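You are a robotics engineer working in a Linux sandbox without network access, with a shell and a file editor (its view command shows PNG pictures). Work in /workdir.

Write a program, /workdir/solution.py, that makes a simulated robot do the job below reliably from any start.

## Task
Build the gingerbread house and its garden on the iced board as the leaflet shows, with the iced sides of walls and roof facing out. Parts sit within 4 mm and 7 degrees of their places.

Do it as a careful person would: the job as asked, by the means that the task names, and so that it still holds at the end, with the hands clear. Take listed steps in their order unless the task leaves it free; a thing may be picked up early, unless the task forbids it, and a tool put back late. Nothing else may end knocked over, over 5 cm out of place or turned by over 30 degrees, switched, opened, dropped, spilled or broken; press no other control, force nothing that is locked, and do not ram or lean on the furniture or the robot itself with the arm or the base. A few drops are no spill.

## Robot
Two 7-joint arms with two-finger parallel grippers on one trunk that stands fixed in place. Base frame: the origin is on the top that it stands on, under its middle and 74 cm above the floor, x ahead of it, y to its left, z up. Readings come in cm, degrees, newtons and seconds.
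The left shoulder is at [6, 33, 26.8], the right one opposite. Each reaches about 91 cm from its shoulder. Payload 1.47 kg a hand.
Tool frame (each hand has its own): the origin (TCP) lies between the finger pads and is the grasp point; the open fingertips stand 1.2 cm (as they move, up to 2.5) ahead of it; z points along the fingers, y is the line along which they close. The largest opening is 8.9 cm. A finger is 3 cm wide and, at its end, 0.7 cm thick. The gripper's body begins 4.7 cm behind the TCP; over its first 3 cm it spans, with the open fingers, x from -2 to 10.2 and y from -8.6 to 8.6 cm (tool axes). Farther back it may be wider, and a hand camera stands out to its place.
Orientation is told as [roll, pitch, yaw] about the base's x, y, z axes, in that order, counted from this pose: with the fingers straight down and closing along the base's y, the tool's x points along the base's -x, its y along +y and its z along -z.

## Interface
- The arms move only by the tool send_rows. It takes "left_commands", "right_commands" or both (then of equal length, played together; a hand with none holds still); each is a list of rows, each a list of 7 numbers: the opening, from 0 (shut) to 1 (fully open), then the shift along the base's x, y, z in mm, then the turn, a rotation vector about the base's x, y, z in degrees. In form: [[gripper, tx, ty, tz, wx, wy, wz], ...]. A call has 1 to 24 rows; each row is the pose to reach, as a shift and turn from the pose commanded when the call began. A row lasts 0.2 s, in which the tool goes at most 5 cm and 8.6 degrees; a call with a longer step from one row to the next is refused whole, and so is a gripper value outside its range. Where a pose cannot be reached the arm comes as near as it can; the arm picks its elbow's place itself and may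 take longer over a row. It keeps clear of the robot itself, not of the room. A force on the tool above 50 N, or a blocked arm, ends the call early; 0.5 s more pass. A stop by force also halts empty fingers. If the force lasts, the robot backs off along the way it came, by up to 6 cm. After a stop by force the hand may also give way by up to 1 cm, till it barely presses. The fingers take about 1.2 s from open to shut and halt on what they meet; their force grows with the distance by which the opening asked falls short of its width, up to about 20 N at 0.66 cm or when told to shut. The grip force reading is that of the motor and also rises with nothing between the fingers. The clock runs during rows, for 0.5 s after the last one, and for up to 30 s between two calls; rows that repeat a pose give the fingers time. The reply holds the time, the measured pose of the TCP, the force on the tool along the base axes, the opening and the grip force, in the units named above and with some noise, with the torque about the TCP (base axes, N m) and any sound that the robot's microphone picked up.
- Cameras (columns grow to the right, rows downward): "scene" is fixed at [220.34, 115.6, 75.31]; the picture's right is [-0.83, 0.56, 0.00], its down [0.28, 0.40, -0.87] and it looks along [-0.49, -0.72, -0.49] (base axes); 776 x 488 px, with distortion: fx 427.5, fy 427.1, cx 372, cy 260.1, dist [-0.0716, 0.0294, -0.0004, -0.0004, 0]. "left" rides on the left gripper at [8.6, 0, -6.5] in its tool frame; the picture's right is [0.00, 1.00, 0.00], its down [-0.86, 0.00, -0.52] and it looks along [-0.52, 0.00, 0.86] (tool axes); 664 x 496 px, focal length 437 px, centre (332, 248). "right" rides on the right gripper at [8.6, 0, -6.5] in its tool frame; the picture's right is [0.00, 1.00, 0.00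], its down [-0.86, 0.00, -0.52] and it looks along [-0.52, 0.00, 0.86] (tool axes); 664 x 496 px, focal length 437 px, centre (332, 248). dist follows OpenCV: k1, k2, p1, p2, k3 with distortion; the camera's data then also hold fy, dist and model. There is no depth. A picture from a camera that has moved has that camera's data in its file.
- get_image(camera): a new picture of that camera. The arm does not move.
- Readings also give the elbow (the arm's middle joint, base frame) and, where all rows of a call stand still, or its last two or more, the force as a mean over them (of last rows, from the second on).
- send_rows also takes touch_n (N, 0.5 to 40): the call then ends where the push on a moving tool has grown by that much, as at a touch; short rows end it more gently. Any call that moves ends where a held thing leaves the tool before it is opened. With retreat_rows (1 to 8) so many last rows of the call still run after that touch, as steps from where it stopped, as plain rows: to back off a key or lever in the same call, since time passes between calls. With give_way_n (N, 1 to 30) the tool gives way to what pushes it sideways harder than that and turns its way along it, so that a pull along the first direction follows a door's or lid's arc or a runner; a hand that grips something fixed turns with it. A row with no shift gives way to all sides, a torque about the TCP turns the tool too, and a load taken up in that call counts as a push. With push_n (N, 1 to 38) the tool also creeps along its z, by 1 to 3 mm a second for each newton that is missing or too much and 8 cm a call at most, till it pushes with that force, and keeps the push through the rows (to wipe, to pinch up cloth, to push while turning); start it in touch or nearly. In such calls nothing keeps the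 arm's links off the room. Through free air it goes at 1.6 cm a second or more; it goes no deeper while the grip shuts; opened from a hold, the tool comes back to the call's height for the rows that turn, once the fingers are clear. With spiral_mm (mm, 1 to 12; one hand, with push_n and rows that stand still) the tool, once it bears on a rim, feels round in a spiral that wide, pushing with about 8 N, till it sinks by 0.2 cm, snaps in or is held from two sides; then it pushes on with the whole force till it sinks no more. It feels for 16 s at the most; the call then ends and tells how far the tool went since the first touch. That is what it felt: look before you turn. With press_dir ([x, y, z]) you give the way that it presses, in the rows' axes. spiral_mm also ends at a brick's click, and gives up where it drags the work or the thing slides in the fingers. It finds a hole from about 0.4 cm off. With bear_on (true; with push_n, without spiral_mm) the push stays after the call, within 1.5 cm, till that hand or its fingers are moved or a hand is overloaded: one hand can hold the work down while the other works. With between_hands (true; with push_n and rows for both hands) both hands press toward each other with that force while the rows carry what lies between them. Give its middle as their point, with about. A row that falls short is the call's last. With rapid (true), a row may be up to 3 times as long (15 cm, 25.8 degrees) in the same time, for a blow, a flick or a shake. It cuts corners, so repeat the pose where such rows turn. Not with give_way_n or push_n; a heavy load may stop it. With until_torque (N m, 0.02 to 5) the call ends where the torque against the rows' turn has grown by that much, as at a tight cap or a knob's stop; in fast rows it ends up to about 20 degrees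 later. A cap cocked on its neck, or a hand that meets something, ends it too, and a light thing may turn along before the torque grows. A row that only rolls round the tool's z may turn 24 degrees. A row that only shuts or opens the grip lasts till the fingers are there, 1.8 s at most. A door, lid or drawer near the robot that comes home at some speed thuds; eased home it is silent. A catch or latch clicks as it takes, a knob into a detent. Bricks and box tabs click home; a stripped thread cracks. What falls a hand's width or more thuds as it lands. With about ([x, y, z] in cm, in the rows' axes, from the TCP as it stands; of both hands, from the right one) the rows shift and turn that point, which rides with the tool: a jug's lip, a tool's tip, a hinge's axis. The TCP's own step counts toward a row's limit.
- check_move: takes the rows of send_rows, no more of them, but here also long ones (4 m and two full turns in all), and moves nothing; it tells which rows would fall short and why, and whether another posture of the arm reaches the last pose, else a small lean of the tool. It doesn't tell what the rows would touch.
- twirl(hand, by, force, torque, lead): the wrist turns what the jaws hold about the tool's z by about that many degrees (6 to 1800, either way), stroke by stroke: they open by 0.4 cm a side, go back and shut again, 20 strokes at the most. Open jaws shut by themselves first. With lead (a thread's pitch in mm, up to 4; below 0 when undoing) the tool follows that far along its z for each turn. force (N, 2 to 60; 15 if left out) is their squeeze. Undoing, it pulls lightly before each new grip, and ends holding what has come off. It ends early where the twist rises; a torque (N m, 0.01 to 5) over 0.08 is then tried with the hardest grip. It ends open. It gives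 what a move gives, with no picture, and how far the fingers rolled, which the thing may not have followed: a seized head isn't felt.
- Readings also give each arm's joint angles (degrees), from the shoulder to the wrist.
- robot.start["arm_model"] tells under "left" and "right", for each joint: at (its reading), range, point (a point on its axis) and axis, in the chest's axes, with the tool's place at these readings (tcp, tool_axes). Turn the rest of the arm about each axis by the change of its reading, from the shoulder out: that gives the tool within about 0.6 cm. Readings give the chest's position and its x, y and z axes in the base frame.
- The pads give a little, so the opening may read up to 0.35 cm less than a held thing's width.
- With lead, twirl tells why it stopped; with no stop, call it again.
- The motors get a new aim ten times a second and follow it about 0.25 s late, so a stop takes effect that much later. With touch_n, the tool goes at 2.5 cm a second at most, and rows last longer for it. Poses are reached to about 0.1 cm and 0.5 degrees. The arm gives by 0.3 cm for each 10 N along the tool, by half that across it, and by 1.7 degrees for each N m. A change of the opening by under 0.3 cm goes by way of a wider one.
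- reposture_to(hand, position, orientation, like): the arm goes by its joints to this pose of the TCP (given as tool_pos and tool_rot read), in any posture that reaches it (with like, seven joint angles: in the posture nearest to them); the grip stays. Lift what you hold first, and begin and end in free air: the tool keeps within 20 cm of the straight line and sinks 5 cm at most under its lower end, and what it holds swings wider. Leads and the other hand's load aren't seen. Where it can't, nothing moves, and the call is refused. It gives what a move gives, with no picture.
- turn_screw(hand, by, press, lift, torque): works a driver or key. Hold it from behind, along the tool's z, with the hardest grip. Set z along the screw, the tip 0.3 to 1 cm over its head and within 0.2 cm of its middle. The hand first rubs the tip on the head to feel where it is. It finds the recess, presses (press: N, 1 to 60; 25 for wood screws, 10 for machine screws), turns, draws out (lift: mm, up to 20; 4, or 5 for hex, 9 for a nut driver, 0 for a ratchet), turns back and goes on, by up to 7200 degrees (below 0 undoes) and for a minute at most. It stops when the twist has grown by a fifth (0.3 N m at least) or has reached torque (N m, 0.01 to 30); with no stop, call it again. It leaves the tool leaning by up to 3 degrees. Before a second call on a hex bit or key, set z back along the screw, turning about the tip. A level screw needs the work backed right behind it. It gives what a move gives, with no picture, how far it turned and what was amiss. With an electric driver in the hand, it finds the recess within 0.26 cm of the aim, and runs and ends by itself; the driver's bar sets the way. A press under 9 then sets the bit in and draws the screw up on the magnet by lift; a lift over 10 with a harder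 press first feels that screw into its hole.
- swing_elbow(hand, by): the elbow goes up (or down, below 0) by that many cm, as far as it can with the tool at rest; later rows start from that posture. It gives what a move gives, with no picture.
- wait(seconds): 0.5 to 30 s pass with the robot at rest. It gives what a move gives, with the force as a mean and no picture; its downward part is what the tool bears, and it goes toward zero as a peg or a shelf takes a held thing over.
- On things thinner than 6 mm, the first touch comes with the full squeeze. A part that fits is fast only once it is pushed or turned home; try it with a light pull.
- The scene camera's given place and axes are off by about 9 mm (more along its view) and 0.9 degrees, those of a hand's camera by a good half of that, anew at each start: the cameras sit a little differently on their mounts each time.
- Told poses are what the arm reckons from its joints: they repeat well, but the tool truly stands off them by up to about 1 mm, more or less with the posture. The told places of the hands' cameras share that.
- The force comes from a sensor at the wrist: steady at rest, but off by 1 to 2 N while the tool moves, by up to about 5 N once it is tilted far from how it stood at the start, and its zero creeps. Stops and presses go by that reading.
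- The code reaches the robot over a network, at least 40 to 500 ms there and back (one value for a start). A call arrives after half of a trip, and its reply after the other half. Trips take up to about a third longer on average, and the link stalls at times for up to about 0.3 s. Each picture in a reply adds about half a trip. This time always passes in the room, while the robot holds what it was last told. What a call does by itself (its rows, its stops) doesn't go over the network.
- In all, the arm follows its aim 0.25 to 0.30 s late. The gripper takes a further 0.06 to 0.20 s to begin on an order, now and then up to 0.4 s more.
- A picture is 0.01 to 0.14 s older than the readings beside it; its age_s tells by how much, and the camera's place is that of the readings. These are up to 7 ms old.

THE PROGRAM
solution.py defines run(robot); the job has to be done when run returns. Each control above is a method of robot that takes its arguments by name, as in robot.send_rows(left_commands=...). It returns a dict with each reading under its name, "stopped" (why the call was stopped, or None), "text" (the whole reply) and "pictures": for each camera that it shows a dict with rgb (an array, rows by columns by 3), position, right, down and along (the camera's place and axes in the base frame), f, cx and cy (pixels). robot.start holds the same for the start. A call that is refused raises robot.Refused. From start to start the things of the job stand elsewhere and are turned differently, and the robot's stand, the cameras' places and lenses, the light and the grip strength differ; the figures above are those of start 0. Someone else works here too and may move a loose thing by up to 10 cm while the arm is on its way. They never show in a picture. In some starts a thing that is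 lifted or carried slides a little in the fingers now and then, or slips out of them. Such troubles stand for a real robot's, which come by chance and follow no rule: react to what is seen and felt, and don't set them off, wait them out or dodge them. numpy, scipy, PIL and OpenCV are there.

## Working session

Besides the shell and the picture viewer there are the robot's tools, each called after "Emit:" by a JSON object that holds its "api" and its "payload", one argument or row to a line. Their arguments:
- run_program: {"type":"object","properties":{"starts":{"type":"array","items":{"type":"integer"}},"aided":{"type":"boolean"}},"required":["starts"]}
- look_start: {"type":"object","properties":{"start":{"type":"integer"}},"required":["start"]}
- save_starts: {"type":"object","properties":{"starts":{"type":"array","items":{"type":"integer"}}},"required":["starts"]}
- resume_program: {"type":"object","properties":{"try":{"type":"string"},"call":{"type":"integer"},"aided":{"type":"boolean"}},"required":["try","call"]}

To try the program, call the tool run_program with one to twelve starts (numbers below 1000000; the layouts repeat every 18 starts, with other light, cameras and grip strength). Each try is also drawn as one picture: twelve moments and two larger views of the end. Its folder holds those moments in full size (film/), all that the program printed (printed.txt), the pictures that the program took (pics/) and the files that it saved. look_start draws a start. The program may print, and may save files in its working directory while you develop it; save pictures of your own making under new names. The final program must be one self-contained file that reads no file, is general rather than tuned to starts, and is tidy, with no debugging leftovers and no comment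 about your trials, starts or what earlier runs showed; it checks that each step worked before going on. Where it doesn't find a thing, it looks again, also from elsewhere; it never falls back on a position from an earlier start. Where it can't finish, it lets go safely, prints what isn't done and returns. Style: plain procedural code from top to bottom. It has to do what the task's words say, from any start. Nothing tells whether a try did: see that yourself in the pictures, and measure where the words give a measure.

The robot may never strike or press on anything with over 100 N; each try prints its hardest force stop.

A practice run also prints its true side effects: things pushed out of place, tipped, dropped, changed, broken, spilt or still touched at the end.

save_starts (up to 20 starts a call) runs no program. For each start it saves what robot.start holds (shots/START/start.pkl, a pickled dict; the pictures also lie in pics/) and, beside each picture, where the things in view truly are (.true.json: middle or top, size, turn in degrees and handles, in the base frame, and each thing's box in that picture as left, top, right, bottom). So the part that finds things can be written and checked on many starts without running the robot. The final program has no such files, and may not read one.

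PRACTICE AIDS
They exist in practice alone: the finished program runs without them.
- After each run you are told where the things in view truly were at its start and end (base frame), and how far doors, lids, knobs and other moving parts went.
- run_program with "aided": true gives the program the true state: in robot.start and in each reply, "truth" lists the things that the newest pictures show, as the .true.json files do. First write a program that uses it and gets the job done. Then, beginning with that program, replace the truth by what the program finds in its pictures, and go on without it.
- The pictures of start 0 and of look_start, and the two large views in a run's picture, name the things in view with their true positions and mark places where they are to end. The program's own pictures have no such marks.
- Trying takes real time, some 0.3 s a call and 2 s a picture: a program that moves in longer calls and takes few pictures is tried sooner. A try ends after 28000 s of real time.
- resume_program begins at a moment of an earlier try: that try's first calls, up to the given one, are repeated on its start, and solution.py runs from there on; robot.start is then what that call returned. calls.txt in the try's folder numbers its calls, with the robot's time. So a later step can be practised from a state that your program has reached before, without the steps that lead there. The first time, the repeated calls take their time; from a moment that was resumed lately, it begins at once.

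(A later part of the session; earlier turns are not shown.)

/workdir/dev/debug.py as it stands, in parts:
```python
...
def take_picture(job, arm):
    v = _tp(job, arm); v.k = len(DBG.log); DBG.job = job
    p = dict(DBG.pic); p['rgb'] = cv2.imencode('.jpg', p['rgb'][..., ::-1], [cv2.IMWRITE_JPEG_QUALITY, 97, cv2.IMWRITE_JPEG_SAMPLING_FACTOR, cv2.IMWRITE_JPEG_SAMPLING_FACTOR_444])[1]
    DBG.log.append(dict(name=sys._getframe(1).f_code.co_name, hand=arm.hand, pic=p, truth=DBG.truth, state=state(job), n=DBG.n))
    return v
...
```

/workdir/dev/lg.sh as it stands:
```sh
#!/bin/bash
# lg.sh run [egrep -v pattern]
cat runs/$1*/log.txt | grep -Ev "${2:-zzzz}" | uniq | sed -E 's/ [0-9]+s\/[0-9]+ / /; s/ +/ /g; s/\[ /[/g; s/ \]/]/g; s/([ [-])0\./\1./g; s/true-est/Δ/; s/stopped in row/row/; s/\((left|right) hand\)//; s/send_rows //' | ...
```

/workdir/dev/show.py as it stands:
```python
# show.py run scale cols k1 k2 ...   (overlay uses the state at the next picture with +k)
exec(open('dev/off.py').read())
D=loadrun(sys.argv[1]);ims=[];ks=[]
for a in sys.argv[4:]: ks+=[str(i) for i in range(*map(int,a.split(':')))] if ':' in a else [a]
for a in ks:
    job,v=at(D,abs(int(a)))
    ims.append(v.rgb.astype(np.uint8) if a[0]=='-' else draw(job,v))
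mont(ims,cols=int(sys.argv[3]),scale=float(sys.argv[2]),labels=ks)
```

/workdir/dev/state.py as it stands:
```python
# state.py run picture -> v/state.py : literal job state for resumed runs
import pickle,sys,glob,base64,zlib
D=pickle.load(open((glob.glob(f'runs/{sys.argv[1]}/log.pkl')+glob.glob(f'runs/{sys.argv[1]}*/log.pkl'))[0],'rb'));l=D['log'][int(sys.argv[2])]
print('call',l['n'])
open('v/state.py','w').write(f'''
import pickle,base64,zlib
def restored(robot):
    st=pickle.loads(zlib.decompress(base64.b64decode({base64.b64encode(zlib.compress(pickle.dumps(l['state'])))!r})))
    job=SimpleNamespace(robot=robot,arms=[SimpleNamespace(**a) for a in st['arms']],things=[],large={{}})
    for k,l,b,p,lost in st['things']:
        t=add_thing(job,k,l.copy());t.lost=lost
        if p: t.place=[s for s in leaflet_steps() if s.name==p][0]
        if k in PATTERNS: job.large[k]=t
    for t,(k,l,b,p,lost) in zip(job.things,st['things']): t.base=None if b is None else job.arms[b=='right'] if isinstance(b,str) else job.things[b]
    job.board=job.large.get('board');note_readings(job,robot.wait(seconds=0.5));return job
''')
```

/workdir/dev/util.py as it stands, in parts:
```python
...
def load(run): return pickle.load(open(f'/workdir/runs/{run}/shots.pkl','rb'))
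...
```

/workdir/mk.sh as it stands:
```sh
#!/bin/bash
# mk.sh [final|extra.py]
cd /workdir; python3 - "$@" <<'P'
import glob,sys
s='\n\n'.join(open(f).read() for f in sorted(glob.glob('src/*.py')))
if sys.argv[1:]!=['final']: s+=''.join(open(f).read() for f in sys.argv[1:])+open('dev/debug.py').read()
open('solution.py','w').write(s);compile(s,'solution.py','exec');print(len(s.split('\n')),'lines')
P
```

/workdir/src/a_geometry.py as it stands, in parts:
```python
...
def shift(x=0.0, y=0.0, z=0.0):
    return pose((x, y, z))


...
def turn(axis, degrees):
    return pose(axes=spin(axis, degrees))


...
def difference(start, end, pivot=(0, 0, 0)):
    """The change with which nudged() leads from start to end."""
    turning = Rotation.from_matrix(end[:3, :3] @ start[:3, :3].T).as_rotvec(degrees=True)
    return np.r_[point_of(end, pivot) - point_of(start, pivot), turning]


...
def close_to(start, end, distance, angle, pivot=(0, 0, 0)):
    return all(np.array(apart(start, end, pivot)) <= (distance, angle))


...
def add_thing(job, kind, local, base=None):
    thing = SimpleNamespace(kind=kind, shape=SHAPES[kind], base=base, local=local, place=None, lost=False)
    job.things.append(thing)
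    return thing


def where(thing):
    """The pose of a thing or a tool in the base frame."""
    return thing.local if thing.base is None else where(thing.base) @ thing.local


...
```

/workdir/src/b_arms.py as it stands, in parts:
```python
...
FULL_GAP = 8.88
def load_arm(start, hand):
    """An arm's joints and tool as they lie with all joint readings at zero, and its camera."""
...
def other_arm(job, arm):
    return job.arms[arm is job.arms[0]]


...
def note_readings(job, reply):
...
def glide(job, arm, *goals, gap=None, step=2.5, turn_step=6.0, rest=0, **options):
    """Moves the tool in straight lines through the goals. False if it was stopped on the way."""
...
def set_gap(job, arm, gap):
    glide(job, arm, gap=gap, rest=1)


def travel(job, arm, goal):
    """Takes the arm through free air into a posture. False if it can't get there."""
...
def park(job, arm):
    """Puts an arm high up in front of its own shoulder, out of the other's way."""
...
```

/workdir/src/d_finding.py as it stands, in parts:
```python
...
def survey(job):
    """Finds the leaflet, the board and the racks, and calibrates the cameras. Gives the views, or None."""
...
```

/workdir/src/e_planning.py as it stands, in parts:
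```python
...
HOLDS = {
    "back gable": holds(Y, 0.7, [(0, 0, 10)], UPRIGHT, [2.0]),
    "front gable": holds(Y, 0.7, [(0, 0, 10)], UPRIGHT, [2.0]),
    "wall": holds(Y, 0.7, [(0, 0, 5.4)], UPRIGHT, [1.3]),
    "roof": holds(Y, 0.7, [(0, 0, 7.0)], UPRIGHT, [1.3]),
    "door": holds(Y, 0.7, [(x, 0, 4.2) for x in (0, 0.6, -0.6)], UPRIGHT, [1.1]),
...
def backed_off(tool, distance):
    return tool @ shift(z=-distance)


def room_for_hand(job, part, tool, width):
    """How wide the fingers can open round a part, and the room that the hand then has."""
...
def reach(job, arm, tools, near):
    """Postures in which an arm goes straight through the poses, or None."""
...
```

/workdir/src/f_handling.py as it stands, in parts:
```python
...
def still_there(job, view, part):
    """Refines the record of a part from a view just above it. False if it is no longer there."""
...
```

```bash
cd /workdir && ls shots/1 shots/1/pics; python3 - <<'P'
import json,glob
seen=set()
for f in glob.glob('shots/1/pics/*.true.json'):
    d=json.load(open(f)); T=d['things'] if isinstance(d,dict) else d
    for t in T:
        k=(t['name'],tuple(t['centre']))
        if k in seen: continue
        seen.add(k); print({a:b for a,b in t.items() if a not in('box',)})
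P
grep -n "take\|crash" runs/008_start1/log.txt | cut -c1-200; grep -n "def grip" -A12 runs/008_start1/solution.py; grep -n "set_gap" runs/008_start1/solution.py; sed -n 168,186p runs/012_start1/calls.txt; sed -n 112,142p runs/012_start1/calls.txt | tr '\n' ';'
```

```text
shots/1:
pics
start.pkl

shots/1/pics:
000_left.json
000_left.png
000_left.true.json
000_right.json
000_right.png
000_right.true.json
000_scene.json
000_scene.png
000_scene.true.json
{'name': 'iced board', 'centre': [43.0, 2.0, 0.9], 'size': [26.0, 20.0, 1.8], 'yaw': 90.0, 'tilt': 0, 'foot_top_z': [0.0, 1.8]}
{'name': 'gable with doorway', 'centre': [42.0, -34.9, 6.2], 'size': [14.2, 0.7, 11.2], 'yaw': 85.0, 'tilt': 0, 'foot_top_z': [0.6, 11.8]}
{'name': 'gable with window', 'centre': [34.5, -34.2, 6.2], 'size': [14.2, 0.7, 11.2], 'yaw': 85.0, 'tilt': 0, 'foot_top_z': [0.6, 11.8]}
{'name': 'red door cookie', 'centre': [45.0, 34.5, 3.2], 'size': [2.6, 0.7, 5.2], 'yaw': 90.0, 'tilt': 0, 'foot_top_z': [0.6, 5.8]}
{'name': 'chimney cookie', 'centre': [44.9, 47.7, 2.1], 'size': [3.8, 2.6, 4.1], 'yaw': 137.0, 'tilt': 0, 'foot_top_z': [0.0, 4.1]}
{'name': 'side wall cookie', 'centre': [49.9, -35.6, 3.8], 'size': [6.8, 0.7, 6.4], 'yaw': 85.0, 'tilt': 0, 'foot_top_z': [0.6, 7.0]}
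{'name': 'roof cookie', 'centre': [43.3, -20.9, 4.4], 'size': [11.0, 0.7, 7.6], 'yaw': 85.0, 'tilt': 0, 'foot_top_z': [0.6, 8.2]}
{'name': 'tree cookie with a foot', 'centre': [44.5, 21.5, 3.6], 'size': [4.8, 0.6, 6.0], 'yaw': 90.0, 'tilt': 0, 'foot_top_z': [0.6, 6.6]}
{'name': 'tree cookie with a tip', 'centre': [38.5, 21.5, 3.8], 'size': [4.8, 0.6, 6.3], 'yaw': 90.0, 'tilt': 0, 'foot_top_z': [0.6, 6.9]}
{'name': 'candy cane', 'centre': [30.1, 43.3, 0.5], 'size': [3.2, 1.0, 8.1], 'yaw': -156.0, 'tilt': 90, 'foot_top_z': [0.0, 1.0]}
{'name': 'side wall cookie', 'centre': [51.3, -21.7, 3.8], 'size': [6.8, 0.7, 6.4], 'yaw': 85.0, 'tilt': 0, 'foot_top_z': [0.6, 7.0]}
{'name': 'roof cookie', 'centre': [35.8, -20.2, 4.4], 'size': [11.0, 0.7, 7.6], 'yaw': 85.0, 'tilt': 0, 'foot_top_z': [0.6, 8.2]}
{'name': 'tree cookie with a foot', 'centre': [44.5, 28.0, 3.6], 'size': [4.8, 0.6, 6.0], 'yaw': 90.0, 'tilt': 0, 'foot_top_z': [0.6, 6.6]}
{'name': 'tree cookie with a tip', 'centre': [38.5, 28.0, 3.8], 'size': [4.8, 0.6, 6.3], 'yaw': 90.0, 'tilt': 0, 'foot_top_z': [0.6, 6.9]}
{'name': 'candy cane', 'centre': [48.8, 54.8, 0.5], 'size': [3.2, 1.0, 8.1], 'yaw': -89.0, 'tilt': 90, 'foot_top_z': [0.0, 1.0]}
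{'name': 'gumdrop', 'centre': [53.5, 28.0, 3.3], 'size': [1.8, 1.8, 2.9], 'yaw': 90.0, 'tilt': 0, 'foot_top_z': [1.8, 4.7]}
19:[58 116s/155 p21]     stop send_rows right [34.45, -34.16, 11.01] [-0.1, -0.3, -0.7] 0.60 None ['heard: crash']
20:[59 118s/159 p21] take True gap 0.60 true-est [  920.4   -276.17 -6080.57] {'yaw': 85.0, 'tilt': 0}
33:[84 156s/213 p28]     stop send_rows right [49.88, -35.59, 7.16] [-0.2, -0.2, -0.6] 0.00 stopped in row 2 (right hand): the held thing left the tool; the commanded pose is now the measured one ['he
34:[86 160s/217 p28] take False gap 2.08 true-est [ 1.4  13.91  0.05] {'yaw': 85.0, 'tilt': 0}
38:[89 162s/221 p29] take False gap 4.08 true-est [ 1.41 13.95  0.04] {'yaw': 85.0, 'tilt': 0}
42:[98 176s/239 p30]     stop send_rows right [41.89, -34.97, 17.14] [0.0, -0.4, -0.8] 0.68 None ['heard: crash']
43:[98 176s/239 p30] take True gap 0.68 true-est [  913.11  -175.33 -6080.64] {'yaw': 85.0, 'tilt': 0}
56:[124 218s/310 p37]     stop send_rows left [44.96, 35.52, 12.17] [-0.5, 0.0, -0.1] 0.72 None ['heard: crash']
57:[124 218s/310 p37] take True gap 0.72 true-est [-0.04  0.02 -0.04] {'yaw': 90.0, 'tilt': 0}
71:[147 255s/366 p44]     stop send_rows right [43.29, -20.9, 8.69] [-0.1, 0.1, -0.4] 0.72 None ['heard: crash']
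72:[148 257s/369 p44] take True gap 0.68 true-est [0.06 0.09 0.11] {'yaw': 84.0, 'tilt': 0}
90:[165 284s/419 p50] take False gap 2.12 true-est [0.01 0.06 0.09] {'yaw': 85.0, 'tilt': 0}
98:[174 302s/441 p51] take True gap 2.56 true-est [-0.03 -0.02  0.04] {'yaw': 138.0, 'tilt': 0}
100:[178 315s/464 p51]     stop send_rows left [44.57, 8.94, 25.02] [-0.5, 0.2, -0.4] 0.00 stopped in row 19 (left hand): the held thing left the tool; the commanded pose is now the measured one ['hea
551:def set_gap(job, arm, gap):
1369:        set_gap(job, arm, hold.width - 0.22 if "gumdrop" in part.kind else 0)
1376:    set_gap(job, arm, move.gap)
1443:            set_gap(job, arm, move.release)
168 281.4 s reposture_to
169 285.3 s reposture_to
170 286.4 s send_rows
171 286.6 s get_image
172 288.0 s send_rows
173 290.7 s send_rows
174 292.4 s send_rows
175 293.7 s send_rows
176 294.9 s send_rows
177 296.5 s send_rows
178 297.6 s send_rows
179 298.7 s send_rows
180 299.8 s send_rows
181 300.9 s send_rows
182 302.0 s send_rows
183 303.4 s send_rows
184 304.7 s send_rows
185 308.9 s reposture_to
186 312.4 s reposture_to
112 193.9 s send_rows;113 194.1 s get_image;114 195.4 s send_rows;115 198.2 s send_rows;116 199.9 s send_rows;117 201.2 s send_rows;118 202.3 s send_rows;119 203.4 s send_rows;120 204.5 s send_rows;121 205.8 s send_rows;122 206.9 s send_rows;123 208.1 s send_rows;124 209.4 s send_rows;125 210.5 s send_rows;126 211.8 s send_rows;127 216.6 s reposture_to;128 217.7 s send_rows;129 217.9 s get_image;130 219.3 s send_rows;131 222.0 s send_rows;132 223.7 s send_rows;133 225.2 s send_rows;134 226.3 s send_rows;135 227.4 s send_rows;136 228.5 s send_rows;137 229.7 s send_rows;138 230.8 s send_rows;139 232.3 s send_rows;140 233.4 s send_rows;141 234.5 s send_rows;142 235.8 s send_rows;
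```

```bash
cd /workdir && python3 dev/show.py 012 0.9 2 35 36 44 45
```

```text
(no output)
```

View /workdir/v/m.png

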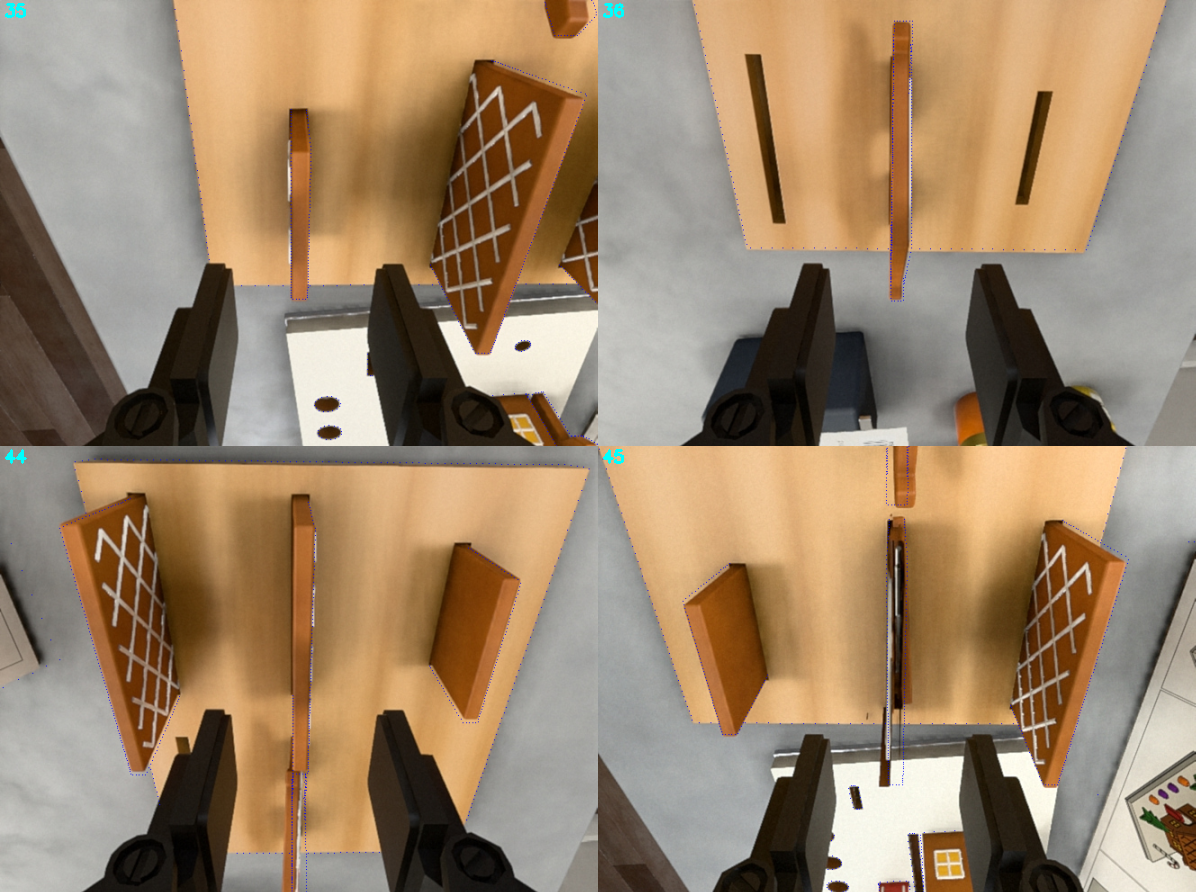

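```bash
cd /workdir && cat > dev/e3.py <<'E'
def run(robot):
    job = SimpleNamespace(robot=robot, arms=[load_arm(robot.start, hand) for hand in ("left", "right")], things=[], large={})
    note_readings(job, robot.start); add_thing(job, "trunk", np.eye(4)); survey(job)
    R={};sr=robot.send_rows;wt=robot.wait
    def s2(**k):
        r=sr(**k);R['r']=r;R['crash']=R.get('crash') or 'crash' in r['text'];return r
    def w2(**k):
        r=wt(**k);R['r']=r;R['crash']=R.get('crash') or 'crash' in r['text'];return r
    robot.send_rows=s2;robot.wait=w2
    rg=np.random.default_rng(int(abs(robot.start['left_tool_pos'][0]*100+robot.start['pictures']['left']['rgb'].sum())));out=[]
    parts=[p for p in job.things if p.kind in('back gable','front gable','wall','roof','door')]
    for n,part in enumerate(parts):
        q=None
        for arm in job.arms[::1 if n%2 else -1]:
            for h in sorted(HOLDS[part.kind],key=lambda h:h.cost):
                T=where(part)@h.tool
                q=T[2,2]<-.9 and room_for_hand(job,part,T,h.width)[1]>0.1 and reach(job,arm,[backed_off(T,6),T],arm.posture)
                if q: break
            if q: break
        if not q: continue
        park(job,other_arm(job,arm))
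        if not travel(job,arm,q[0]): continue
        still_there(job,take_picture(job,arm),part);T=where(part)@h.tool
        glide(job,arm,backed_off(T,4),gap=h.width+1.4,rest=1);glide(job,arm,T,step=.8);R['crash']=False;H=arm.hand
        def rows(gs,dz=0):
            note_readings(job,robot.send_rows(**{H+'_commands':[[(.7+g)/FULL_GAP,0,0,dz*((k+1)%2),0,0,0] for k,g in enumerate(gs)]}));return R['r']
        for k in range(24):
            s=rg.choice([.10,.12,.15,.19,.27,.33]);p=rg.choice([.4,1.4,3]);mode=rg.integers(3)
            t=rows([p])['time_s'];g0=arm.gap
            r=rows([-s]*(1,4,4)[mode],(0,0,.6)[mode]);c1=R['crash']
            r2=robot.wait(seconds=.7)
            out.append((n,H=='right',s,p,mode,g0,r['time_s']-t,r[H+'_finger_gap'],r[H+'_grasp_force'],c1,r2[H+'_finger_gap'],r2[H+'_grasp_force'],R['crash']))
            if R['crash']: break
        set_gap(job,arm,2.1);glide(job,arm,backed_off(T,8))
        np.savetxt('grip.txt',out,fmt='%.2f')
E
./mk.sh dev/e3.py
```

```text
1606 lines
```

Emit:
{"api": "run_program", "payload": {
  "starts": [1,4,5,9],
  "aided": true
}}

```text
start 1: the program ran to its end; ended at 641 s after 406 calls; force stops 0; side effects: gh side0 broken; gh roof0 broken; gh roof1 broken; picture: runs/013_start1/film.png
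truly, at the start (base frame, cm): iced board middle [43.0, 2.0, 0.9], turned 90.0 degrees; gable with doorway middle [42.0, -34.9, 6.2], turned 85.0 degrees; gable with window middle [34.5, -34.2, 6.2], turned 85.0 degrees; red door cookie middle [45.0, 34.5, 3.2], turned 90.0 degrees; chimney cookie middle [44.9, 47.7, 2.1], turned 137.0 degrees; side wall cookie middle [49.9, -35.6, 3.8], turned 85.0 degrees; roof cookie middle [43.3, -20.9, 4.4], turned 85.0 degrees; tree cookie with a foot middle [44.5, 21.5, 3.6], turned 90.0 degrees; tree cookie with a tip middle [38.5, 21.5, 3.8], turned 90.0 degrees; candy cane middle [30.1, 43.3, 0.5], turned -156.0 degrees; side wall cookie middle [51.3, -21.7, 3.8], turned 85.0 degrees; roof cookie middle [35.8, -20.2, 4.4], turned 85.0 degrees; tree cookie with a foot middle [44.5, 28.0, 3.6], turned 90.0 degrees; tree cookie with a tip middle [38.5, 28.0, 3.8], turned 90.0 degrees; candy cane middle [48.8, 54.8, 0.5], turned -89.0 degrees; gumdrop middle [53.5, 28.0, 3.3], turned 90.0 degrees
truly, at the end (base frame, cm): iced board middle [43.0, 2.0, 0.9], turned 90.0 degrees; gable with doorway middle [42.0, -34.9, 6.2], turned 85.0 degrees; gable with window middle [34.5, -34.2, 6.2], turned 85.0 degrees; red door cookie middle [45.0, 34.5, 3.2], turned 89.0 degrees; chimney cookie middle [44.9, 47.7, 2.1], turned 137.0 degrees; side wall cookie middle [954.9, -410.2, -6070.8], turned 84.0 degrees; roof cookie middle [954.9, -510.2, -6070.2], turned 84.0 degrees; tree cookie with a foot middle [44.5, 21.5, 3.6], turned 90.0 degrees; tree cookie with a tip middle [38.5, 21.5, 3.8], turned 90.0 degrees; candy cane middle [30.1, 43.3, 0.5], turned -156.0 degrees; side wall cookie middle [51.3, -21.7, 3.8], turned 84.0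 degrees; roof cookie middle [954.8, -710.2, -6070.2], turned 84.0 degrees; tree cookie with a foot middle [44.5, 28.0, 3.6], turned 90.0 degrees; tree cookie with a tip middle [38.5, 28.0, 3.8], turned 90.0 degrees; candy cane middle [48.8, 54.8, 0.5], turned -89.0 degrees; gumdrop middle [53.5, 28.0, 3.3], turned 90.0 degrees
[406 640s/869 p21] END

start 4: the program ran to its end; ended at 355 s after 216 calls; force stops 0; side effects: gh front broken; gh back broken; gh side0 broken; gh roof0 broken; gh side1 broken; gh roof1 broken; picture: runs/013_start4/film.png
truly, at the start (base frame, cm): iced board middle [45.7, -6.3, 0.9], turned 91.0 degrees; gable with doorway middle [44.7, -42.4, 6.2], turned 91.0 degrees; gable with window middle [37.2, -42.5, 6.2], turned 91.0 degrees; red door cookie middle [45.0, 29.5, 3.2], turned 90.0 degrees; chimney cookie middle [61.5, 20.8, 2.1], turned -110.0 degrees; side wall cookie middle [52.7, -42.2, 3.8], turned 91.0 degrees; roof cookie middle [44.4, -28.4, 4.4], turned 91.0 degrees; tree cookie with a foot middle [44.5, 16.5, 3.6], turned 90.0 degrees; tree cookie with a tip middle [38.5, 16.5, 3.8], turned 90.0 degrees; candy cane middle [27.6, 46.4, 0.5], turned 27.0 degrees; side wall cookie middle [52.4, -28.2, 3.8], turned 91.0 degrees; roof cookie middle [36.9, -28.5, 4.4], turned 91.0 degrees; tree cookie with a foot middle [44.5, 23.0, 3.6], turned 90.0 degrees; tree cookie with a tip middle [38.5, 23.0, 3.8], turned 90.0 degrees; candy cane middle [31.6, 23.1, 0.5], turned 166.0 degrees; gumdrop middle [53.5, 23.0, 3.3], turned 90.0 degrees
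truly, at the end (base frame, cm): iced board middle [45.7, -6.3, 0.9], turned 91.0 degrees; gable with doorway middle [955.0, -215.0, -6068.4], turned 91.0 degrees; gable with window middle [955.0, -315.0, -6068.4], turned 91.0 degrees; red door cookie middle [45.0, 29.6, 3.2], turned 90.0 degrees; chimney cookie middle [61.5, 20.8, 2.1], turned -110.0 degrees; side wall cookie middle [955.0, -415.0, -6070.8], turned 92.0 degrees; roof cookie middle [44.4, -28.4, 4.4], turned 91.0 degrees; tree cookie with a foot middle [44.5, 16.5, 3.6], turned 90.0 degrees; tree cookie with a tip middle [38.5, 16.5, 3.8], turned 90.0 degrees; candy cane middle [27.6, 46.4, 0.5], turned 27.0 degrees; side wall cookie middle [52.4, -28.2, 3.8], turned 91.0 degrees; roof cookie middle [36.9, -28.6, 4.4], turned 91.0 degrees; tree cookie with a foot middle [44.5, 23.0, 3.6], turned 90.0 degrees; tree cookie with a tip middle [38.5, 23.0, 3.8], turned 90.0 degrees; candy cane middle [31.6, 23.1, 0.5], turned 166.0 degrees; gumdrop middle [53.5, 23.0, 3.3], turned 90.0 degrees
[216 355s/500 p21] END

start 5: the program ran to its end; ended at 36 s after 23 calls; force stops 0; side effects: none; picture: runs/013_start5/film.png
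truly, at the start (base frame, cm): iced board middle [40.5, -3.1, 0.9], turned 90.0 degrees; gable with doorway middle [44.1, -40.2, 6.2], turned 87.0 degrees; gable with window middle [36.6, -39.8, 6.2], turned 87.0 degrees; red door cookie middle [45.0, 29.5, 3.2], turned 90.0 degrees; chimney cookie middle [42.6, 45.7, 2.1], turned -32.0 degrees; side wall cookie middle [52.1, -40.7, 3.8], turned 87.0 degrees; roof cookie middle [44.9, -26.3, 4.4], turned 87.0 degrees; tree cookie with a foot middle [44.5, 16.5, 3.6], turned 90.0 degrees; tree cookie with a tip middle [38.5, 16.5, 3.8], turned 90.0 degrees; candy cane middle [19.6, 34.8, 0.5], turned -42.0 degrees; side wall cookie middle [52.9, -26.7, 3.8], turned 87.0 degrees; roof cookie middle [37.4, -25.8, 4.4], turned 87.0 degrees; tree cookie with a foot middle [44.5, 23.0, 3.6], turned 90.0 degrees; tree cookie with a tip middle [38.5, 23.0, 3.8], turned 90.0 degrees; candy cane middle [61.2, 13.3, 0.5], turned 145.0 degrees; gumdrop middle [53.5, 23.0, 3.3], turned 90.0 degrees
truly, at the end (base frame, cm): iced board middle [40.5, -3.1, 0.9], turned 90.0 degrees; gable with doorway middle [44.1, -40.2, 6.2], turned 87.0 degrees; gable with window middle [36.6, -39.8, 6.2], turned 87.0 degrees; red door cookie middle [45.0, 29.5, 3.2], turned 90.0 degrees; chimney cookie middle [42.6, 45.7, 2.1], turned -32.0 degrees; side wall cookie middle [52.1, -40.7, 3.8], turned 87.0 degrees; roof cookie middle [44.9, -26.3, 4.4], turned 87.0 degrees; tree cookie with a foot middle [44.5, 16.5, 3.6], turned 90.0 degrees; tree cookie with a tip middle [38.5, 16.5, 3.8], turned 90.0 degrees; candy cane middle [19.6, 34.8, 0.5], turned -42.0 degrees; side wall cookie middle [52.9, -26.7, 3.8], turned 87.0 degrees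; roof cookie middle [37.4, -25.8, 4.4], turned 87.0 degrees; tree cookie with a foot middle [44.5, 23.0, 3.6], turned 90.0 degrees; tree cookie with a tip middle [38.5, 23.0, 3.8], turned 90.0 degrees; candy cane middle [61.2, 13.3, 0.5], turned 145.0 degrees; gumdrop middle [53.5, 23.0, 3.3], turned 90.0 degrees
[23 36s/54 p8] END

start 9: the program ran to its end; ended at 354 s after 184 calls; force stops 0; side effects: gh front broken; gh back broken; gh side0 broken; gh roof0 broken; gh side1 broken; gh roof1 broken; picture: runs/013_start9/film.png
truly, at the start (base frame, cm): iced board middle [43.5, 0.4, 0.9], turned 91.0 degrees; gable with doorway middle [44.9, -42.2, 6.2], turned 99.0 degrees; gable with window middle [37.5, -43.4, 6.2], turned 99.0 degrees; red door cookie middle [44.7, 35.4, 3.2], turned 93.0 degrees; chimney cookie middle [43.0, 47.7, 2.1], turned -62.0 degrees; side wall cookie middle [52.8, -40.9, 3.8], turned 99.0 degrees; roof cookie middle [42.7, -28.4, 4.4], turned 99.0 degrees; tree cookie with a foot middle [44.8, 22.4, 3.6], turned 93.0 degrees; tree cookie with a tip middle [38.8, 22.1, 3.8], turned 93.0 degrees; candy cane middle [58.0, 11.9, 0.5], turned 170.0 degrees; side wall cookie middle [50.5, -27.1, 3.8], turned 99.0 degrees; roof cookie middle [35.3, -29.6, 4.4], turned 99.0 degrees; tree cookie with a foot middle [44.5, 28.9, 3.6], turned 93.0 degrees; tree cookie with a tip middle [38.5, 28.6, 3.8], turned 93.0 degrees; candy cane middle [22.6, 30.1, 0.5], turned -62.0 degrees; gumdrop middle [53.5, 29.3, 3.3], turned 93.0 degrees
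truly, at the end (base frame, cm): iced board middle [43.5, 0.4, 0.9], turned 91.0 degrees; gable with doorway middle [955.0, -215.2, -6068.4], turned 99.0 degrees; gable with window middle [954.9, -315.2, -6068.4], turned 99.0 degrees; red door cookie middle [44.7, 35.4, 3.2], turned 93.0 degrees; chimney cookie middle [43.0, 47.7, 2.1], turned -62.0 degrees; side wall cookie middle [954.9, -415.2, -6070.8], turned 99.0 degrees; roof cookie middle [42.6, -28.4, 4.4], turned 99.0 degrees; tree cookie with a foot middle [44.8, 22.4, 3.6], turned 93.0 degrees; tree cookie with a tip middle [38.8, 22.1, 3.8], turned 93.0 degrees; candy cane middle [58.0, 11.9, 0.5], turned 170.0 degrees; side wall cookie middle [50.6, -27.0, 3.8], turned 99.0 degrees; roof cookie middle [35.2, -29.6, 4.4], turned 99.0 degrees; tree cookie with a foot middle [44.5, 28.9, 3.6], turned 93.0 degrees; tree cookie with a tip middle [38.5, 28.6, 3.8], turned 93.0 degrees; candy cane middle [22.6, 30.1, 0.5], turned -62.0 degrees; gumdrop middle [53.5, 29.3, 3.3], turned 93.0 degrees
[184 353s/501 p21] END
```

```bash
cd /workdir; for s in 4 9; do echo start $s; echo "n R s p mode g0 dt gap F c gap2 F2 c"; sed -E 's/\.00//g; s/0\././g' runs/013_start$s/grip.txt; done;  echo start 1; sort -k3,3n -k2,2n runs/013_start1/grip.txt | awk '{printf "%d %s %.2f %.1f m%d %.1f %.2f %.1f>%.1f%s | ", $1,($2>0?"R":"L"),$3,$4,$5,$7,$8,$9,$12,($13>0?"!":""); if (NR%3==0) print ""}'; dev/lg.sh 013_start5 | tail -30
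```

```text
start 4
n R s p mode g0 dt gap F c gap2 F2 c
0 1 .19 .40 1 1.04 2.10 .67 4.50 0 .67 4.70 0
0 1 .15 1.40 1 2.07 1.90 .67 3.60 0 .67 3.60 0
0 1 .19 3 0 3.67 2.10 .59 22.20 1 .59 22.30 1
1 1 .12 3 1 3.67 2.10 .73 2.70 0 .73 2.10 0
1 1 .33 3 2 3.67 2.20 .73 7.80 0 .73 7.50 0
1 1 .19 3 1 3.75 1.90 .73 3.70 0 .73 4.20 0
1 1 .33 .40 1 1.09 2 .67 6.80 0 .67 6.60 0
1 1 .27 3 0 3.75 1.90 .73 23.20 1 .73 23.20 1
2 1 .15 1.40 1 2.07 2 .59 0 1 .59 0 1
3 1 .27 3 0 3.67 1.60 .73 7.40 0 .67 7 0
3 1 .27 1.40 0 2.04 1.40 .67 23.80 1 .67 23.60 1
4 1 .27 3 1 3.67 2.20 .73 6.20 0 .73 6.40 0
4 1 .19 1.40 0 2.04 1.30 .73 4.40 0 .73 3.80 0
4 1 .12 .40 2 1.09 1.80 .73 4.10 0 .67 3.50 0
4 1 .12 3 1 3.67 2.20 .67 3.40 0 .67 3.10 0
4 1 .19 .40 2 1.09 1.80 .67 3.70 0 .67 3.30 0
4 1 .12 1.40 2 2.07 1.90 .67 3.90 0 .67 3.30 0
4 1 .33 .40 1 1.09 1.70 .67 8.50 0 .67 8.30 0
4 1 .33 1.40 2 2.04 1.90 .67 9.10 0 .67 9.40 0
4 1 .27 1.40 0 2.16 1.40 .67 4.80 0 .67 5.10 0
4 1 .15 3 0 3.67 1.30 .67 3.70 0 .67 3.30 0
4 1 .10 .40 0 1.09 1.10 .67 2.30 0 .67 2.80 0
4 1 .15 3 2 3.67 2.10 .67 3.50 0 .67 3.20 0
4 1 .15 .40 1 1.09 1.80 .67 2.90 0 .67 3.30 0
4 1 .12 3 0 3.67 1.50 .67 3.30 0 .67 3.30 0
4 1 .12 .40 0 1.09 1.10 .67 2.40 0 .67 3.50 0
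4 1 .10 .40 0 1.09 1.10 .67 3 0 .67 3.20 0
4 1 .12 1.40 1 2.07 2 .73 3.30 0 .73 3.30 0
4 1 .19 3 2 3.67 2.20 .67 23.90 1 .67 22.80 1
5 0 .27 1.40 1 2.04 1.90 .73 4.60 0 .73 4.30 0
5 0 .33 .40 1 1.09 1.70 .67 7.50 0 .67 7.70 0
5 0 .15 .40 2 1.04 1.80 .67 3.50 0 .67 3.60 0
5 0 .27 3 2 3.67 2.10 .67 8.40 0 .67 8.50 0
5 0 .10 1.40 1 2.04 2 .67 4 0 .67 4.80 0
5 0 .19 1.40 1 2.07 2.10 .67 3.70 0 .67 3.40 0
5 0 .10 3 2 3.67 2.20 .67 2.90 0 .67 3.30 0
5 0 .33 1.40 1 2.07 2 .67 7.90 0 .67 8 0
5 0 .19 1.40 2 2.04 2 .67 4.40 0 .67 4.50 0
5 0 .15 .40 1 1.09 2 .67 3.20 0 .67 3.10 0
5 0 .19 1.40 0 2.07 1.40 .67 23.40 1 .67 24.10 1
6 1 .10 3 1 3.72 2.10 .73 1.80 0 .73 2.20 0
6 1 .33 .40 2 1.09 1.70 .73 7.80 0 .73 8 0
6 1 .33 3 0 3.64 1.50 .73 9.50 0 .73 9.50 0
6 1 .10 .40 1 1.04 2.10 .73 2.60 0 .73 2.90 0
6 1 .19 .40 0 1.09 1.10 .67 23.30 1 .73 23.50 1
start 9
n R s p mode g0 dt gap F c gap2 F2 c
0 1 .12 3 0 3.70 1.70 .73 3.40 0 .73 3.60 0
0 1 .12 3 2 3.70 2.20 .73 3.20 0 .73 3.40 0
0 1 .19 3 1 3.70 2.50 .59 22.40 1 .59 22.60 1
1 1 .12 1.40 0 2.08 1.70 .73 22.90 0 .73 23.20 0
1 1 .15 1.40 2 2.08 2.30 .73 23.50 0 .73 22.80 0
1 1 .12 3 1 3.70 2.70 .73 22.80 0 .73 23 0
1 1 .33 .40 0 1.09 1.30 .73 24 0 .73 22.70 1
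2 1 .19 3 1 3.70 6.50 1.35 18.30 0 1.35 18.30 0
2 1 .27 3 1 3.76 6.50 1.32 20 0 1.32 19.90 0
2 1 .15 .40 1 1.35 2.60 .59 0 1 .59 .10 1
3 0 .27 1.40 0 2.05 1.70 .73 23.70 1 .69 23.90 1
4 1 .10 3 1 3.70 2.30 .73 2.90 0 .73 2.20 0
4 1 .27 3 0 3.70 1.70 .73 7.60 0 .73 7.70 0
4 1 .15 .40 0 1.06 1.30 .69 4.50 0 .69 4.60 0
4 1 .12 1.40 0 2.08 1.40 .69 3.50 0 .69 4.20 0
4 1 .10 .40 2 1.09 1.90 .69 3.40 0 .69 2.90 0
4 1 .27 .40 0 1.09 1.30 .69 8 0 .69 7.60 0
4 1 .12 3 2 3.76 2.30 .69 4 0 .69 4.50 0
4 1 .10 .40 1 1.09 1.80 .69 3.90 0 .69 3.80 0
4 1 .12 1.40 2 2.08 2.10 .69 3.20 0 .69 3.50 0
4 1 .19 3 0 3.70 2.60 .69 7.30 0 .69 7.80 0
4 1 .27 1.40 2 2.15 2.10 .69 24.10 1 .69 24.10 1
5 0 .19 1.40 1 2.08 2.10 .73 6.50 0 .73 6.60 0
5 0 .15 1.40 1 2.05 2.10 .73 4.40 0 .73 4.40 0
5 0 .10 3 2 3.70 2.10 .73 3.80 0 .69 3.90 0
5 0 .27 1.40 2 2.08 2.80 .69 8.40 0 .69 8.20 0
5 0 .33 1.40 2 2.05 2.10 .69 9.20 0 .69 8.80 0
5 0 .15 3 2 3.76 2.50 .69 4.90 0 .69 4.70 0
5 0 .15 .40 1 1.09 1.90 .69 4 0 .69 4.20 0
5 0 .19 .40 1 1.09 1.90 .69 5 0 .69 4.90 0
5 0 .19 3 0 3.70 2.20 .69 24 1 .69 23.90 1
6 0 .12 3 2 3.73 3.10 .73 5 0 .69 4.80 0
6 0 .12 .40 2 1.09 1.90 .69 3.40 0 .69 3.90 0
6 0 .19 3 1 3.70 2.70 .69 7.90 1 .73 7.80 1
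start 1
3 L 0.10 0.4 m0 1.1 0.72 1.7>1.2 | 3 L 0.10 0.4 m2 1.7 0.72 2.1>1.5 | 6 L 0.10 0.4 m0 1.1 0.68 2.3>2.8 | 
6 L 0.10 0.4 m0 1.1 0.72 1.9>1.8 | 6 L 0.10 0.4 m2 1.7 0.68 1.9>2.6 | 6 L 0.10 1.4 m2 1.9 0.72 2.5>2.4 | 
6 L 0.10 1.4 m2 1.9 0.72 2.6>2.7 | 6 L 0.10 1.4 m2 1.9 0.72 2.7>2.1 | 6 L 0.10 3.0 m0 1.5 0.72 2.6>3.0 | 
6 L 0.10 3.0 m1 2.1 0.72 2.4>2.3 | 0 R 0.10 0.4 m2 1.7 0.72 1.7>2.0 | 0 R 0.10 1.4 m0 1.3 0.72 2.3>2.9 | 
0 R 0.10 1.4 m1 2.0 0.72 1.0>0.8 | 1 R 0.10 0.4 m2 1.8 0.68 3.9>3.4 | 1 R 0.10 0.4 m2 1.7 0.68 1.6>1.8 | 
1 R 0.10 1.4 m2 1.9 0.68 1.3>18.1 | 1 R 0.10 3.0 m1 2.1 0.72 1.4>1.7 | 3 L 0.12 0.4 m1 1.9 0.68 18.1>18.2 | 
3 L 0.12 0.4 m2 1.9 0.68 18.2>17.6 | 3 L 0.12 1.4 m1 1.9 0.68 2.3>2.7 | 3 L 0.12 1.4 m2 1.9 0.68 17.9>18.0 | 
3 L 0.12 3.0 m1 2.1 0.72 3.0>3.0 | 3 L 0.12 3.0 m1 2.6 0.72 3.3>4.1 | 5 L 0.12 0.4 m0 1.6 0.72 2.4>2.2 | 
5 L 0.12 1.4 m1 1.9 0.72 2.9>2.9 | 6 L 0.12 0.4 m2 1.8 0.68 17.8>18.3 | 6 L 0.12 1.4 m2 1.9 0.72 2.6>3.3 | 
6 L 0.12 3.0 m0 1.5 0.72 2.4>2.6 | 6 L 0.12 3.0 m1 2.1 0.72 3.1>3.4 | 6 L 0.12 3.0 m1 2.5 0.72 17.7>18.1 | 
0 R 0.12 0.4 m0 1.1 0.72 4.3>4.1 | 0 R 0.12 0.4 m2 1.9 0.72 3.8>3.8 | 0 R 0.12 1.4 m0 1.5 0.68 18.2>18.1 | 
0 R 0.12 3.0 m1 2.1 0.72 2.5>2.5 | 1 R 0.12 0.4 m0 1.1 0.68 18.2>18.2 | 1 R 0.12 1.4 m0 1.5 0.68 18.3>18.8 | 
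1 R 0.12 1.4 m1 2.1 0.68 18.5>18.6 | 1 R 0.12 3.0 m2 2.1 0.68 18.1>17.7 | 3 L 0.15 0.4 m0 1.2 0.68 3.6>3.5 | 
3 L 0.15 0.4 m1 1.7 0.68 17.6>17.8 | 3 L 0.15 0.4 m2 1.9 0.68 17.2>18.3 | 3 L 0.15 1.4 m2 2.1 0.68 17.9>17.4 | 
3 L 0.15 3.0 m2 2.3 0.68 18.2>18.0 | 6 L 0.15 1.4 m0 1.3 0.72 2.5>2.1 | 6 L 0.15 3.0 m0 2.0 0.68 18.5>18.7 | 
6 L 0.15 3.0 m2 2.1 0.68 2.7>2.3 | 0 R 0.15 0.4 m1 1.7 0.68 2.7>2.4 | 0 R 0.15 1.4 m0 1.3 0.72 18.7>18.1 | 
0 R 0.15 1.4 m0 1.3 0.72 2.8>2.1 | 0 R 0.15 1.4 m1 1.9 0.72 3.0>3.1 | 0 R 0.15 1.4 m1 1.9 0.72 5.0>4.5 | 
0 R 0.15 3.0 m1 2.1 0.72 2.4>3.2 | 1 R 0.15 1.4 m2 1.9 0.68 17.7>18.4 | 1 R 0.15 1.4 m2 2.1 0.68 18.2>18.3 | 
1 R 0.15 3.0 m0 1.7 0.68 18.5>17.5 | 1 R 0.15 3.0 m0 2.0 0.68 18.3>17.6 | 1 R 0.15 3.0 m2 2.3 0.68 18.4>18.6 | 
3 L 0.19 3.0 m1 2.1 0.68 18.0>18.2 | 3 L 0.19 3.0 m1 2.3 0.68 18.3>19.0 | 3 L 0.19 3.0 m1 2.2 0.68 4.9>4.7 | 
5 L 0.19 1.4 m0 1.3 0.72 5.6>5.8 | 6 L 0.19 0.4 m1 1.7 0.68 4.5>4.1 | 6 L 0.19 0.4 m1 1.8 0.72 5.3>4.8 | 
6 L 0.19 0.4 m2 2.0 0.72 3.1>2.9 | 6 L 0.19 1.4 m0 1.4 0.68 18.8>18.4 | 6 L 0.19 1.4 m1 1.9 0.72 4.7>4.7 | 
6 L 0.19 3.0 m1 2.1 0.68 18.4>18.4 | 6 L 0.19 3.0 m2 2.1 0.68 5.0>5.5 | 0 R 0.19 3.0 m0 1.5 0.72 3.8>3.1 | 
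0 R 0.19 3.0 m2 1.9 0.68 18.2>17.8 | 0 R 0.19 3.0 m2 2.6 0.68 18.6>18.2 | 1 R 0.19 0.4 m0 1.6 0.72 4.1>4.0 | 
1 R 0.19 0.4 m2 1.7 0.68 18.4>18.2 | 1 R 0.19 1.4 m1 2.0 0.68 18.5>18.3 | 1 R 0.19 3.0 m1 2.5 0.68 18.3>17.4 | 
2 R 0.19 0.4 m0 1.1 0.72 4.8>4.2 | 2 R 0.19 3.0 m1 2.1 0.68 3.4>3.8 | 3 L 0.27 1.4 m0 2.0 0.68 19.4>19.4 | 
3 L 0.27 1.4 m2 2.1 0.68 18.8>18.3 | 3 L 0.27 3.0 m1 2.1 0.68 19.4>18.9 | 0 R 0.27 0.4 m0 1.6 0.68 5.3>5.4 | 
0 R 0.27 0.4 m2 1.8 0.72 6.2>6.3 | 0 R 0.27 1.4 m0 1.3 0.72 7.2>7.5 | 0 R 0.27 3.0 m1 2.1 0.72 7.1>7.0 | 
0 R 0.27 3.0 m2 2.2 0.68 6.7>7.0 | 1 R 0.27 0.4 m1 1.7 0.68 18.8>18.8 | 1 R 0.27 0.4 m1 1.8 0.68 19.4>19.4 | 
1 R 0.27 0.4 m2 1.7 0.68 6.6>6.1 | 1 R 0.27 3.0 m0 2.0 0.68 18.7>19.7 | 1 R 0.27 3.0 m0 2.0 0.68 19.6>19.2 | 
1 R 0.27 3.0 m0 2.0 0.68 19.7>18.7 | 2 R 0.27 0.4 m0 1.1 0.72 5.4>5.1 | 2 R 0.27 1.4 m2 1.9 0.72 7.2>7.0 | 
2 R 0.27 3.0 m2 2.1 0.40 0.0>0.0! | 3 L 0.33 0.4 m2 1.7 0.68 19.4>19.6 | 3 L 0.33 1.4 m1 1.9 0.68 19.4>19.6 | 
3 L 0.33 1.4 m2 1.9 0.68 19.7>19.2 | 3 L 0.33 1.4 m2 1.9 0.68 6.9>6.8 | 3 L 0.33 1.4 m2 1.9 0.68 18.5>18.8 | 
5 L 0.33 3.0 m2 2.1 0.40 0.0>0.1! | 6 L 0.33 3.0 m0 2.0 0.68 20.1>19.3 | 0 R 0.33 1.4 m1 1.9 0.68 19.3>19.1 | 
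0 R 0.33 1.4 m2 2.4 0.72 7.4>7.6 | 0 R 0.33 3.0 m1 2.1 0.68 19.1>18.8 | 1 R 0.33 1.4 m0 1.9 0.68 19.7>19.4 | 
2 R 0.33 0.4 m1 1.7 0.68 7.0>6.9 | 2 R 0.33 3.0 m0 1.5 0.72 8.0>6.8 | 4 R 0.33 3.0 m0 2.3 0.48 0.0>0.1! | 
[6 p1] locate .25 [28.4 6.] -120.00 cpu 1.8
[23 p8] locate .43 [27.6 -2.4] 92.00 cpu 2.1
[23 p8] locate .33 [40.8 -3.2] 92.00
[23 p8] locate .60 [46. -33.2] 88.00 cpu 1.5
[23 p8] locate .70 [46.8 26.4] 92.00 cpu 2.2
[23 p8] travel FAILED left [62.6 -55. 22.4 129.7 -12.2 96. 74.9] [31.92 8.49 14.89 113.41 -2.55 58.41 -132.]
[23 p8] travel FAILED left [62.6 -55. 22.4 129.7 -12.2 96. 74.9] [47.7 5.73 -1.65 108.1 .18 66.17 -134.]
[23 p8] travel FAILED left [62.6 -55. 22.4 129.7 -12.2 96. 74.9] [54.85 .95 -8.76 122.37 .18 56.7 -134.]
[23 p8] travel FAILED left [62.6 -55. 22.4 129.7 -12.2 96. 74.9] [41.26 -1.82 4.8 117.02 .17 64.8 -134.]
[23 p8] travel FAILED left [62.6 -55. 22.4 129.7 -12.2 96. 74.9] [44.88 -6.46 1.22 130.63 .17 55.83 -134.]
[23 p8] travel FAILED left [62.6 -55. 22.4 129.7 -12.2 96. 74.9] [45.19 -9.41 .88 125.13 .16 64.28 -134.]
[23 p8] travel FAILED left [62.6 -55. 22.4 129.7 -12.2 96. 74.9] [36.97 -14.34 8.76 138.31 2.62 55.9 -136.]
[23 p8] travel FAILED left [62.6 -55. 22.4 129.7 -12.2 96. 74.9] [37.88 -17.38 7.51 132.56 2.48 64.7 -136.]
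[23 p8] END
```

```bash
cd /workdir && python3 dev/state.py 013_start1 14 && cat > dev/ebase.py <<'E'
def setup(robot):
    global job,left,right,R
    job=restored(robot);left,right=job.arms;R={}
    sr=robot.send_rows
    def s2(**k):
        r=sr(**k);R['r']=r;R['crash']=R.get('crash') or 'crash' in r['text'];return r
    robot.send_rows=s2
    for a in job.arms: park(job,a)
def goto(arm,kind,i):
    part=[p for p in job.things if p.kind==kind][i];R['crash']=False
    for h in sorted(HOLDS[kind],key=lambda h:h.cost):
        T=where(part)@h.tool
        q=T[2,2]<-.9 and room_for_hand(job,part,T,h.width)[1]>0.1 and reach(job,arm,[backed_off(T,6),T],arm.posture)
        if q: break
    travel(job,arm,q[0]);still_there(job,take_picture(job,arm),part);T=where(part)@h.tool
    glide(job,arm,backed_off(T,4),gap=h.width+1.4,rest=1);glide(job,arm,T,step=.8);arm.T=T;arm.w=h.width
def rows(gs,offs=None,arms=None,**k):
    offs=[np.eye(4)]*len(gs) if offs is None else offs if isinstance(offs,list) else [offs]*len(gs)
    c={a.hand+'_commands':[[float(np.clip((a.w+g)/FULL_GAP,0,1))]+(difference(where(a),a.T@o)*(10,10,10,1,1,1)).tolist() for g,o in zip(gs,offs)] for a in arms or job.arms}
    note_readings(job,job.robot.send_rows(**c,**k));return R['r']
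def still(gs,arms=None,**k):
    note_readings(job,job.robot.send_rows(**{a.hand+'_commands':[[float(np.clip((a.w+g)/FULL_GAP,0,1)),0,0,0,0,0,0] for g in gs] for a in arms or job.arms},**k));return R['r']
def report(out):
    with open('grip.txt','w') as f:
        for n,o in out.items(): f.write(f"{n:10s} L "+' '.join(f'{x[0]:.0f}' for x in o)+'  R '+' '.join(f'{x[1]:.0f}' for x in o)+'\n')
E
cat > dev/e4.py <<'E'
def run(robot):
    setup(robot);goto(left,'door',0);goto(right,'front gable',0);I=np.eye(4);s=-.19
    P={'base':(I,lambda:still([s]*3)),
       'ramp35':(I,lambda:still([1.0,.65,.3,s,s,s])),
       'slow':(I,lambda:(still([.4]),still(list(np.linspace(.35,s,20))+[s]*3))),
       '2st-03':(I,lambda:(still([-.03]*2),still([-.34]*3))),
       '2st+13':(I,lambda:(still([.13]*2),still([s]*3))),
       'touch':(I,lambda:still([s]*3,touch_n=1)),
       'give':(I,lambda:still([s]*3,give_way_n=1)),
       'y+':(shift(y=.13),lambda:still([s]*3)),'y-':(shift(y=-.13),lambda:still([s]*3)),
       'shallow':(shift(z=-1.4),lambda:still([s]*3)),'deep':(shift(z=.9),lambda:still([s]*3)),
       'x':(shift(x=1.5),lambda:still([s]*3)),
       'yaw':(turn(Z,2),lambda:still([s]*3)),'tilt':(turn(X,3),lambda:still([s]*3)),
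       's09':(I,lambda:still([-.09]*3)),'s105':(I,lambda:still([-.105]*3)),'s07':(I,lambda:still([-.07]*3)),
       }
    out={n:[] for n in P}
    for k in range(10):
        for n,(o,f) in P.items():
            still([1.4]);
            if not close_to(where(left),left.T@o,.08,.6): rows([1.4]*2,o)
            f();out[n].append((left.squeeze,right.squeeze))
            if R['crash']: print('crash',k,n);R['crash']=False
        report(out)
E
./mk.sh v/state.py dev/ebase.py dev/e4.py
```

```text
call 37
1630 lines
```

Emit:
{"api": "resume_program", "payload": {
  "try": "013_start1",
  "call": 37
}}

```text
start 1: the program ran to its end; ended at 76 s after 2 calls; force stops 0; side effects: none; picture: runs/014_start1/film.png
truly, at the start (base frame, cm): iced board middle [43.0, 2.0, 0.9], turned 90.0 degrees; gable with doorway middle [42.0, -34.9, 6.2], turned 85.0 degrees; gable with window middle [34.5, -34.2, 6.2], turned 85.0 degrees; red door cookie middle [45.0, 34.5, 3.2], turned 90.0 degrees; chimney cookie middle [44.9, 47.7, 2.1], turned 137.0 degrees; side wall cookie middle [49.9, -35.6, 3.8], turned 85.0 degrees; roof cookie middle [43.3, -20.9, 4.4], turned 85.0 degrees; tree cookie with a foot middle [44.5, 21.5, 3.6], turned 90.0 degrees; tree cookie with a tip middle [38.5, 21.5, 3.8], turned 90.0 degrees; candy cane middle [30.1, 43.3, 0.5], turned -156.0 degrees; side wall cookie middle [51.3, -21.7, 3.8], turned 85.0 degrees; roof cookie middle [35.8, -20.2, 4.4], turned 85.0 degrees; tree cookie with a foot middle [44.5, 28.0, 3.6], turned 90.0 degrees; tree cookie with a tip middle [38.5, 28.0, 3.8], turned 90.0 degrees; candy cane middle [48.8, 54.8, 0.5], turned -89.0 degrees; gumdrop middle [53.5, 28.0, 3.3], turned 90.0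 degrees
truly, at the end (base frame, cm): iced board middle [43.0, 2.0, 0.9], turned 90.0 degrees; gable with doorway middle [42.0, -34.9, 6.2], turned 85.0 degrees; gable with window middle [34.5, -34.2, 6.2], turned 85.0 degrees; red door cookie middle [45.0, 34.5, 3.2], turned 90.0 degrees; chimney cookie middle [44.9, 47.7, 2.1], turned 137.0 degrees; side wall cookie middle [49.9, -35.6, 3.8], turned 85.0 degrees; roof cookie middle [43.3, -20.9, 4.4], turned 85.0 degrees; tree cookie with a foot middle [44.5, 21.5, 3.6], turned 90.0 degrees; tree cookie with a tip middle [38.5, 21.5, 3.8], turned 90.0 degrees; candy cane middle [30.1, 43.3, 0.5], turned -156.0 degrees; side wall cookie middle [51.3, -21.7, 3.8], turned 85.0 degrees; roof cookie middle [35.8, -20.2, 4.4], turned 85.0 degrees; tree cookie with a foot middle [44.5, 28.0, 3.6], turned 90.0 degrees; tree cookie with a tip middle [38.5, 28.0, 3.8], turned 90.0 degrees; candy cane middle [48.8, 54.8, 0.5], turned -89.0 degrees; gumdrop middle [53.5, 28.0, 3.3], turned 90.0 degrees
Traceback (most recent call last):
  File "solution.py", line 1625, in run
    try: _run(robot)
         ~~~~^^^^^^^
  File "solution.py", line 1538, in run
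    setup(robot);goto(left,'door',0);goto(right,'front gable',0);I=np.eye(4);s=-.19
                 ~~~~^^^^^^^^^^^^^^^
  File "solution.py", line 1521, in goto
    part=[p for p in job.things if p.kind==kind][i];R['crash']=False
         ~~~~~~~~~~~~~~~~~~~~~~~~~~~~~~~~~~~~~~~^^^
IndexError: list index out of range

[2 76s/117 p-1] END
```

```bash
cd /workdir; cat $(ls -d runs/* | tail -1)/grip.txt
```

```text
cat: runs/014_start1/grip.txt: No such file or directory
```

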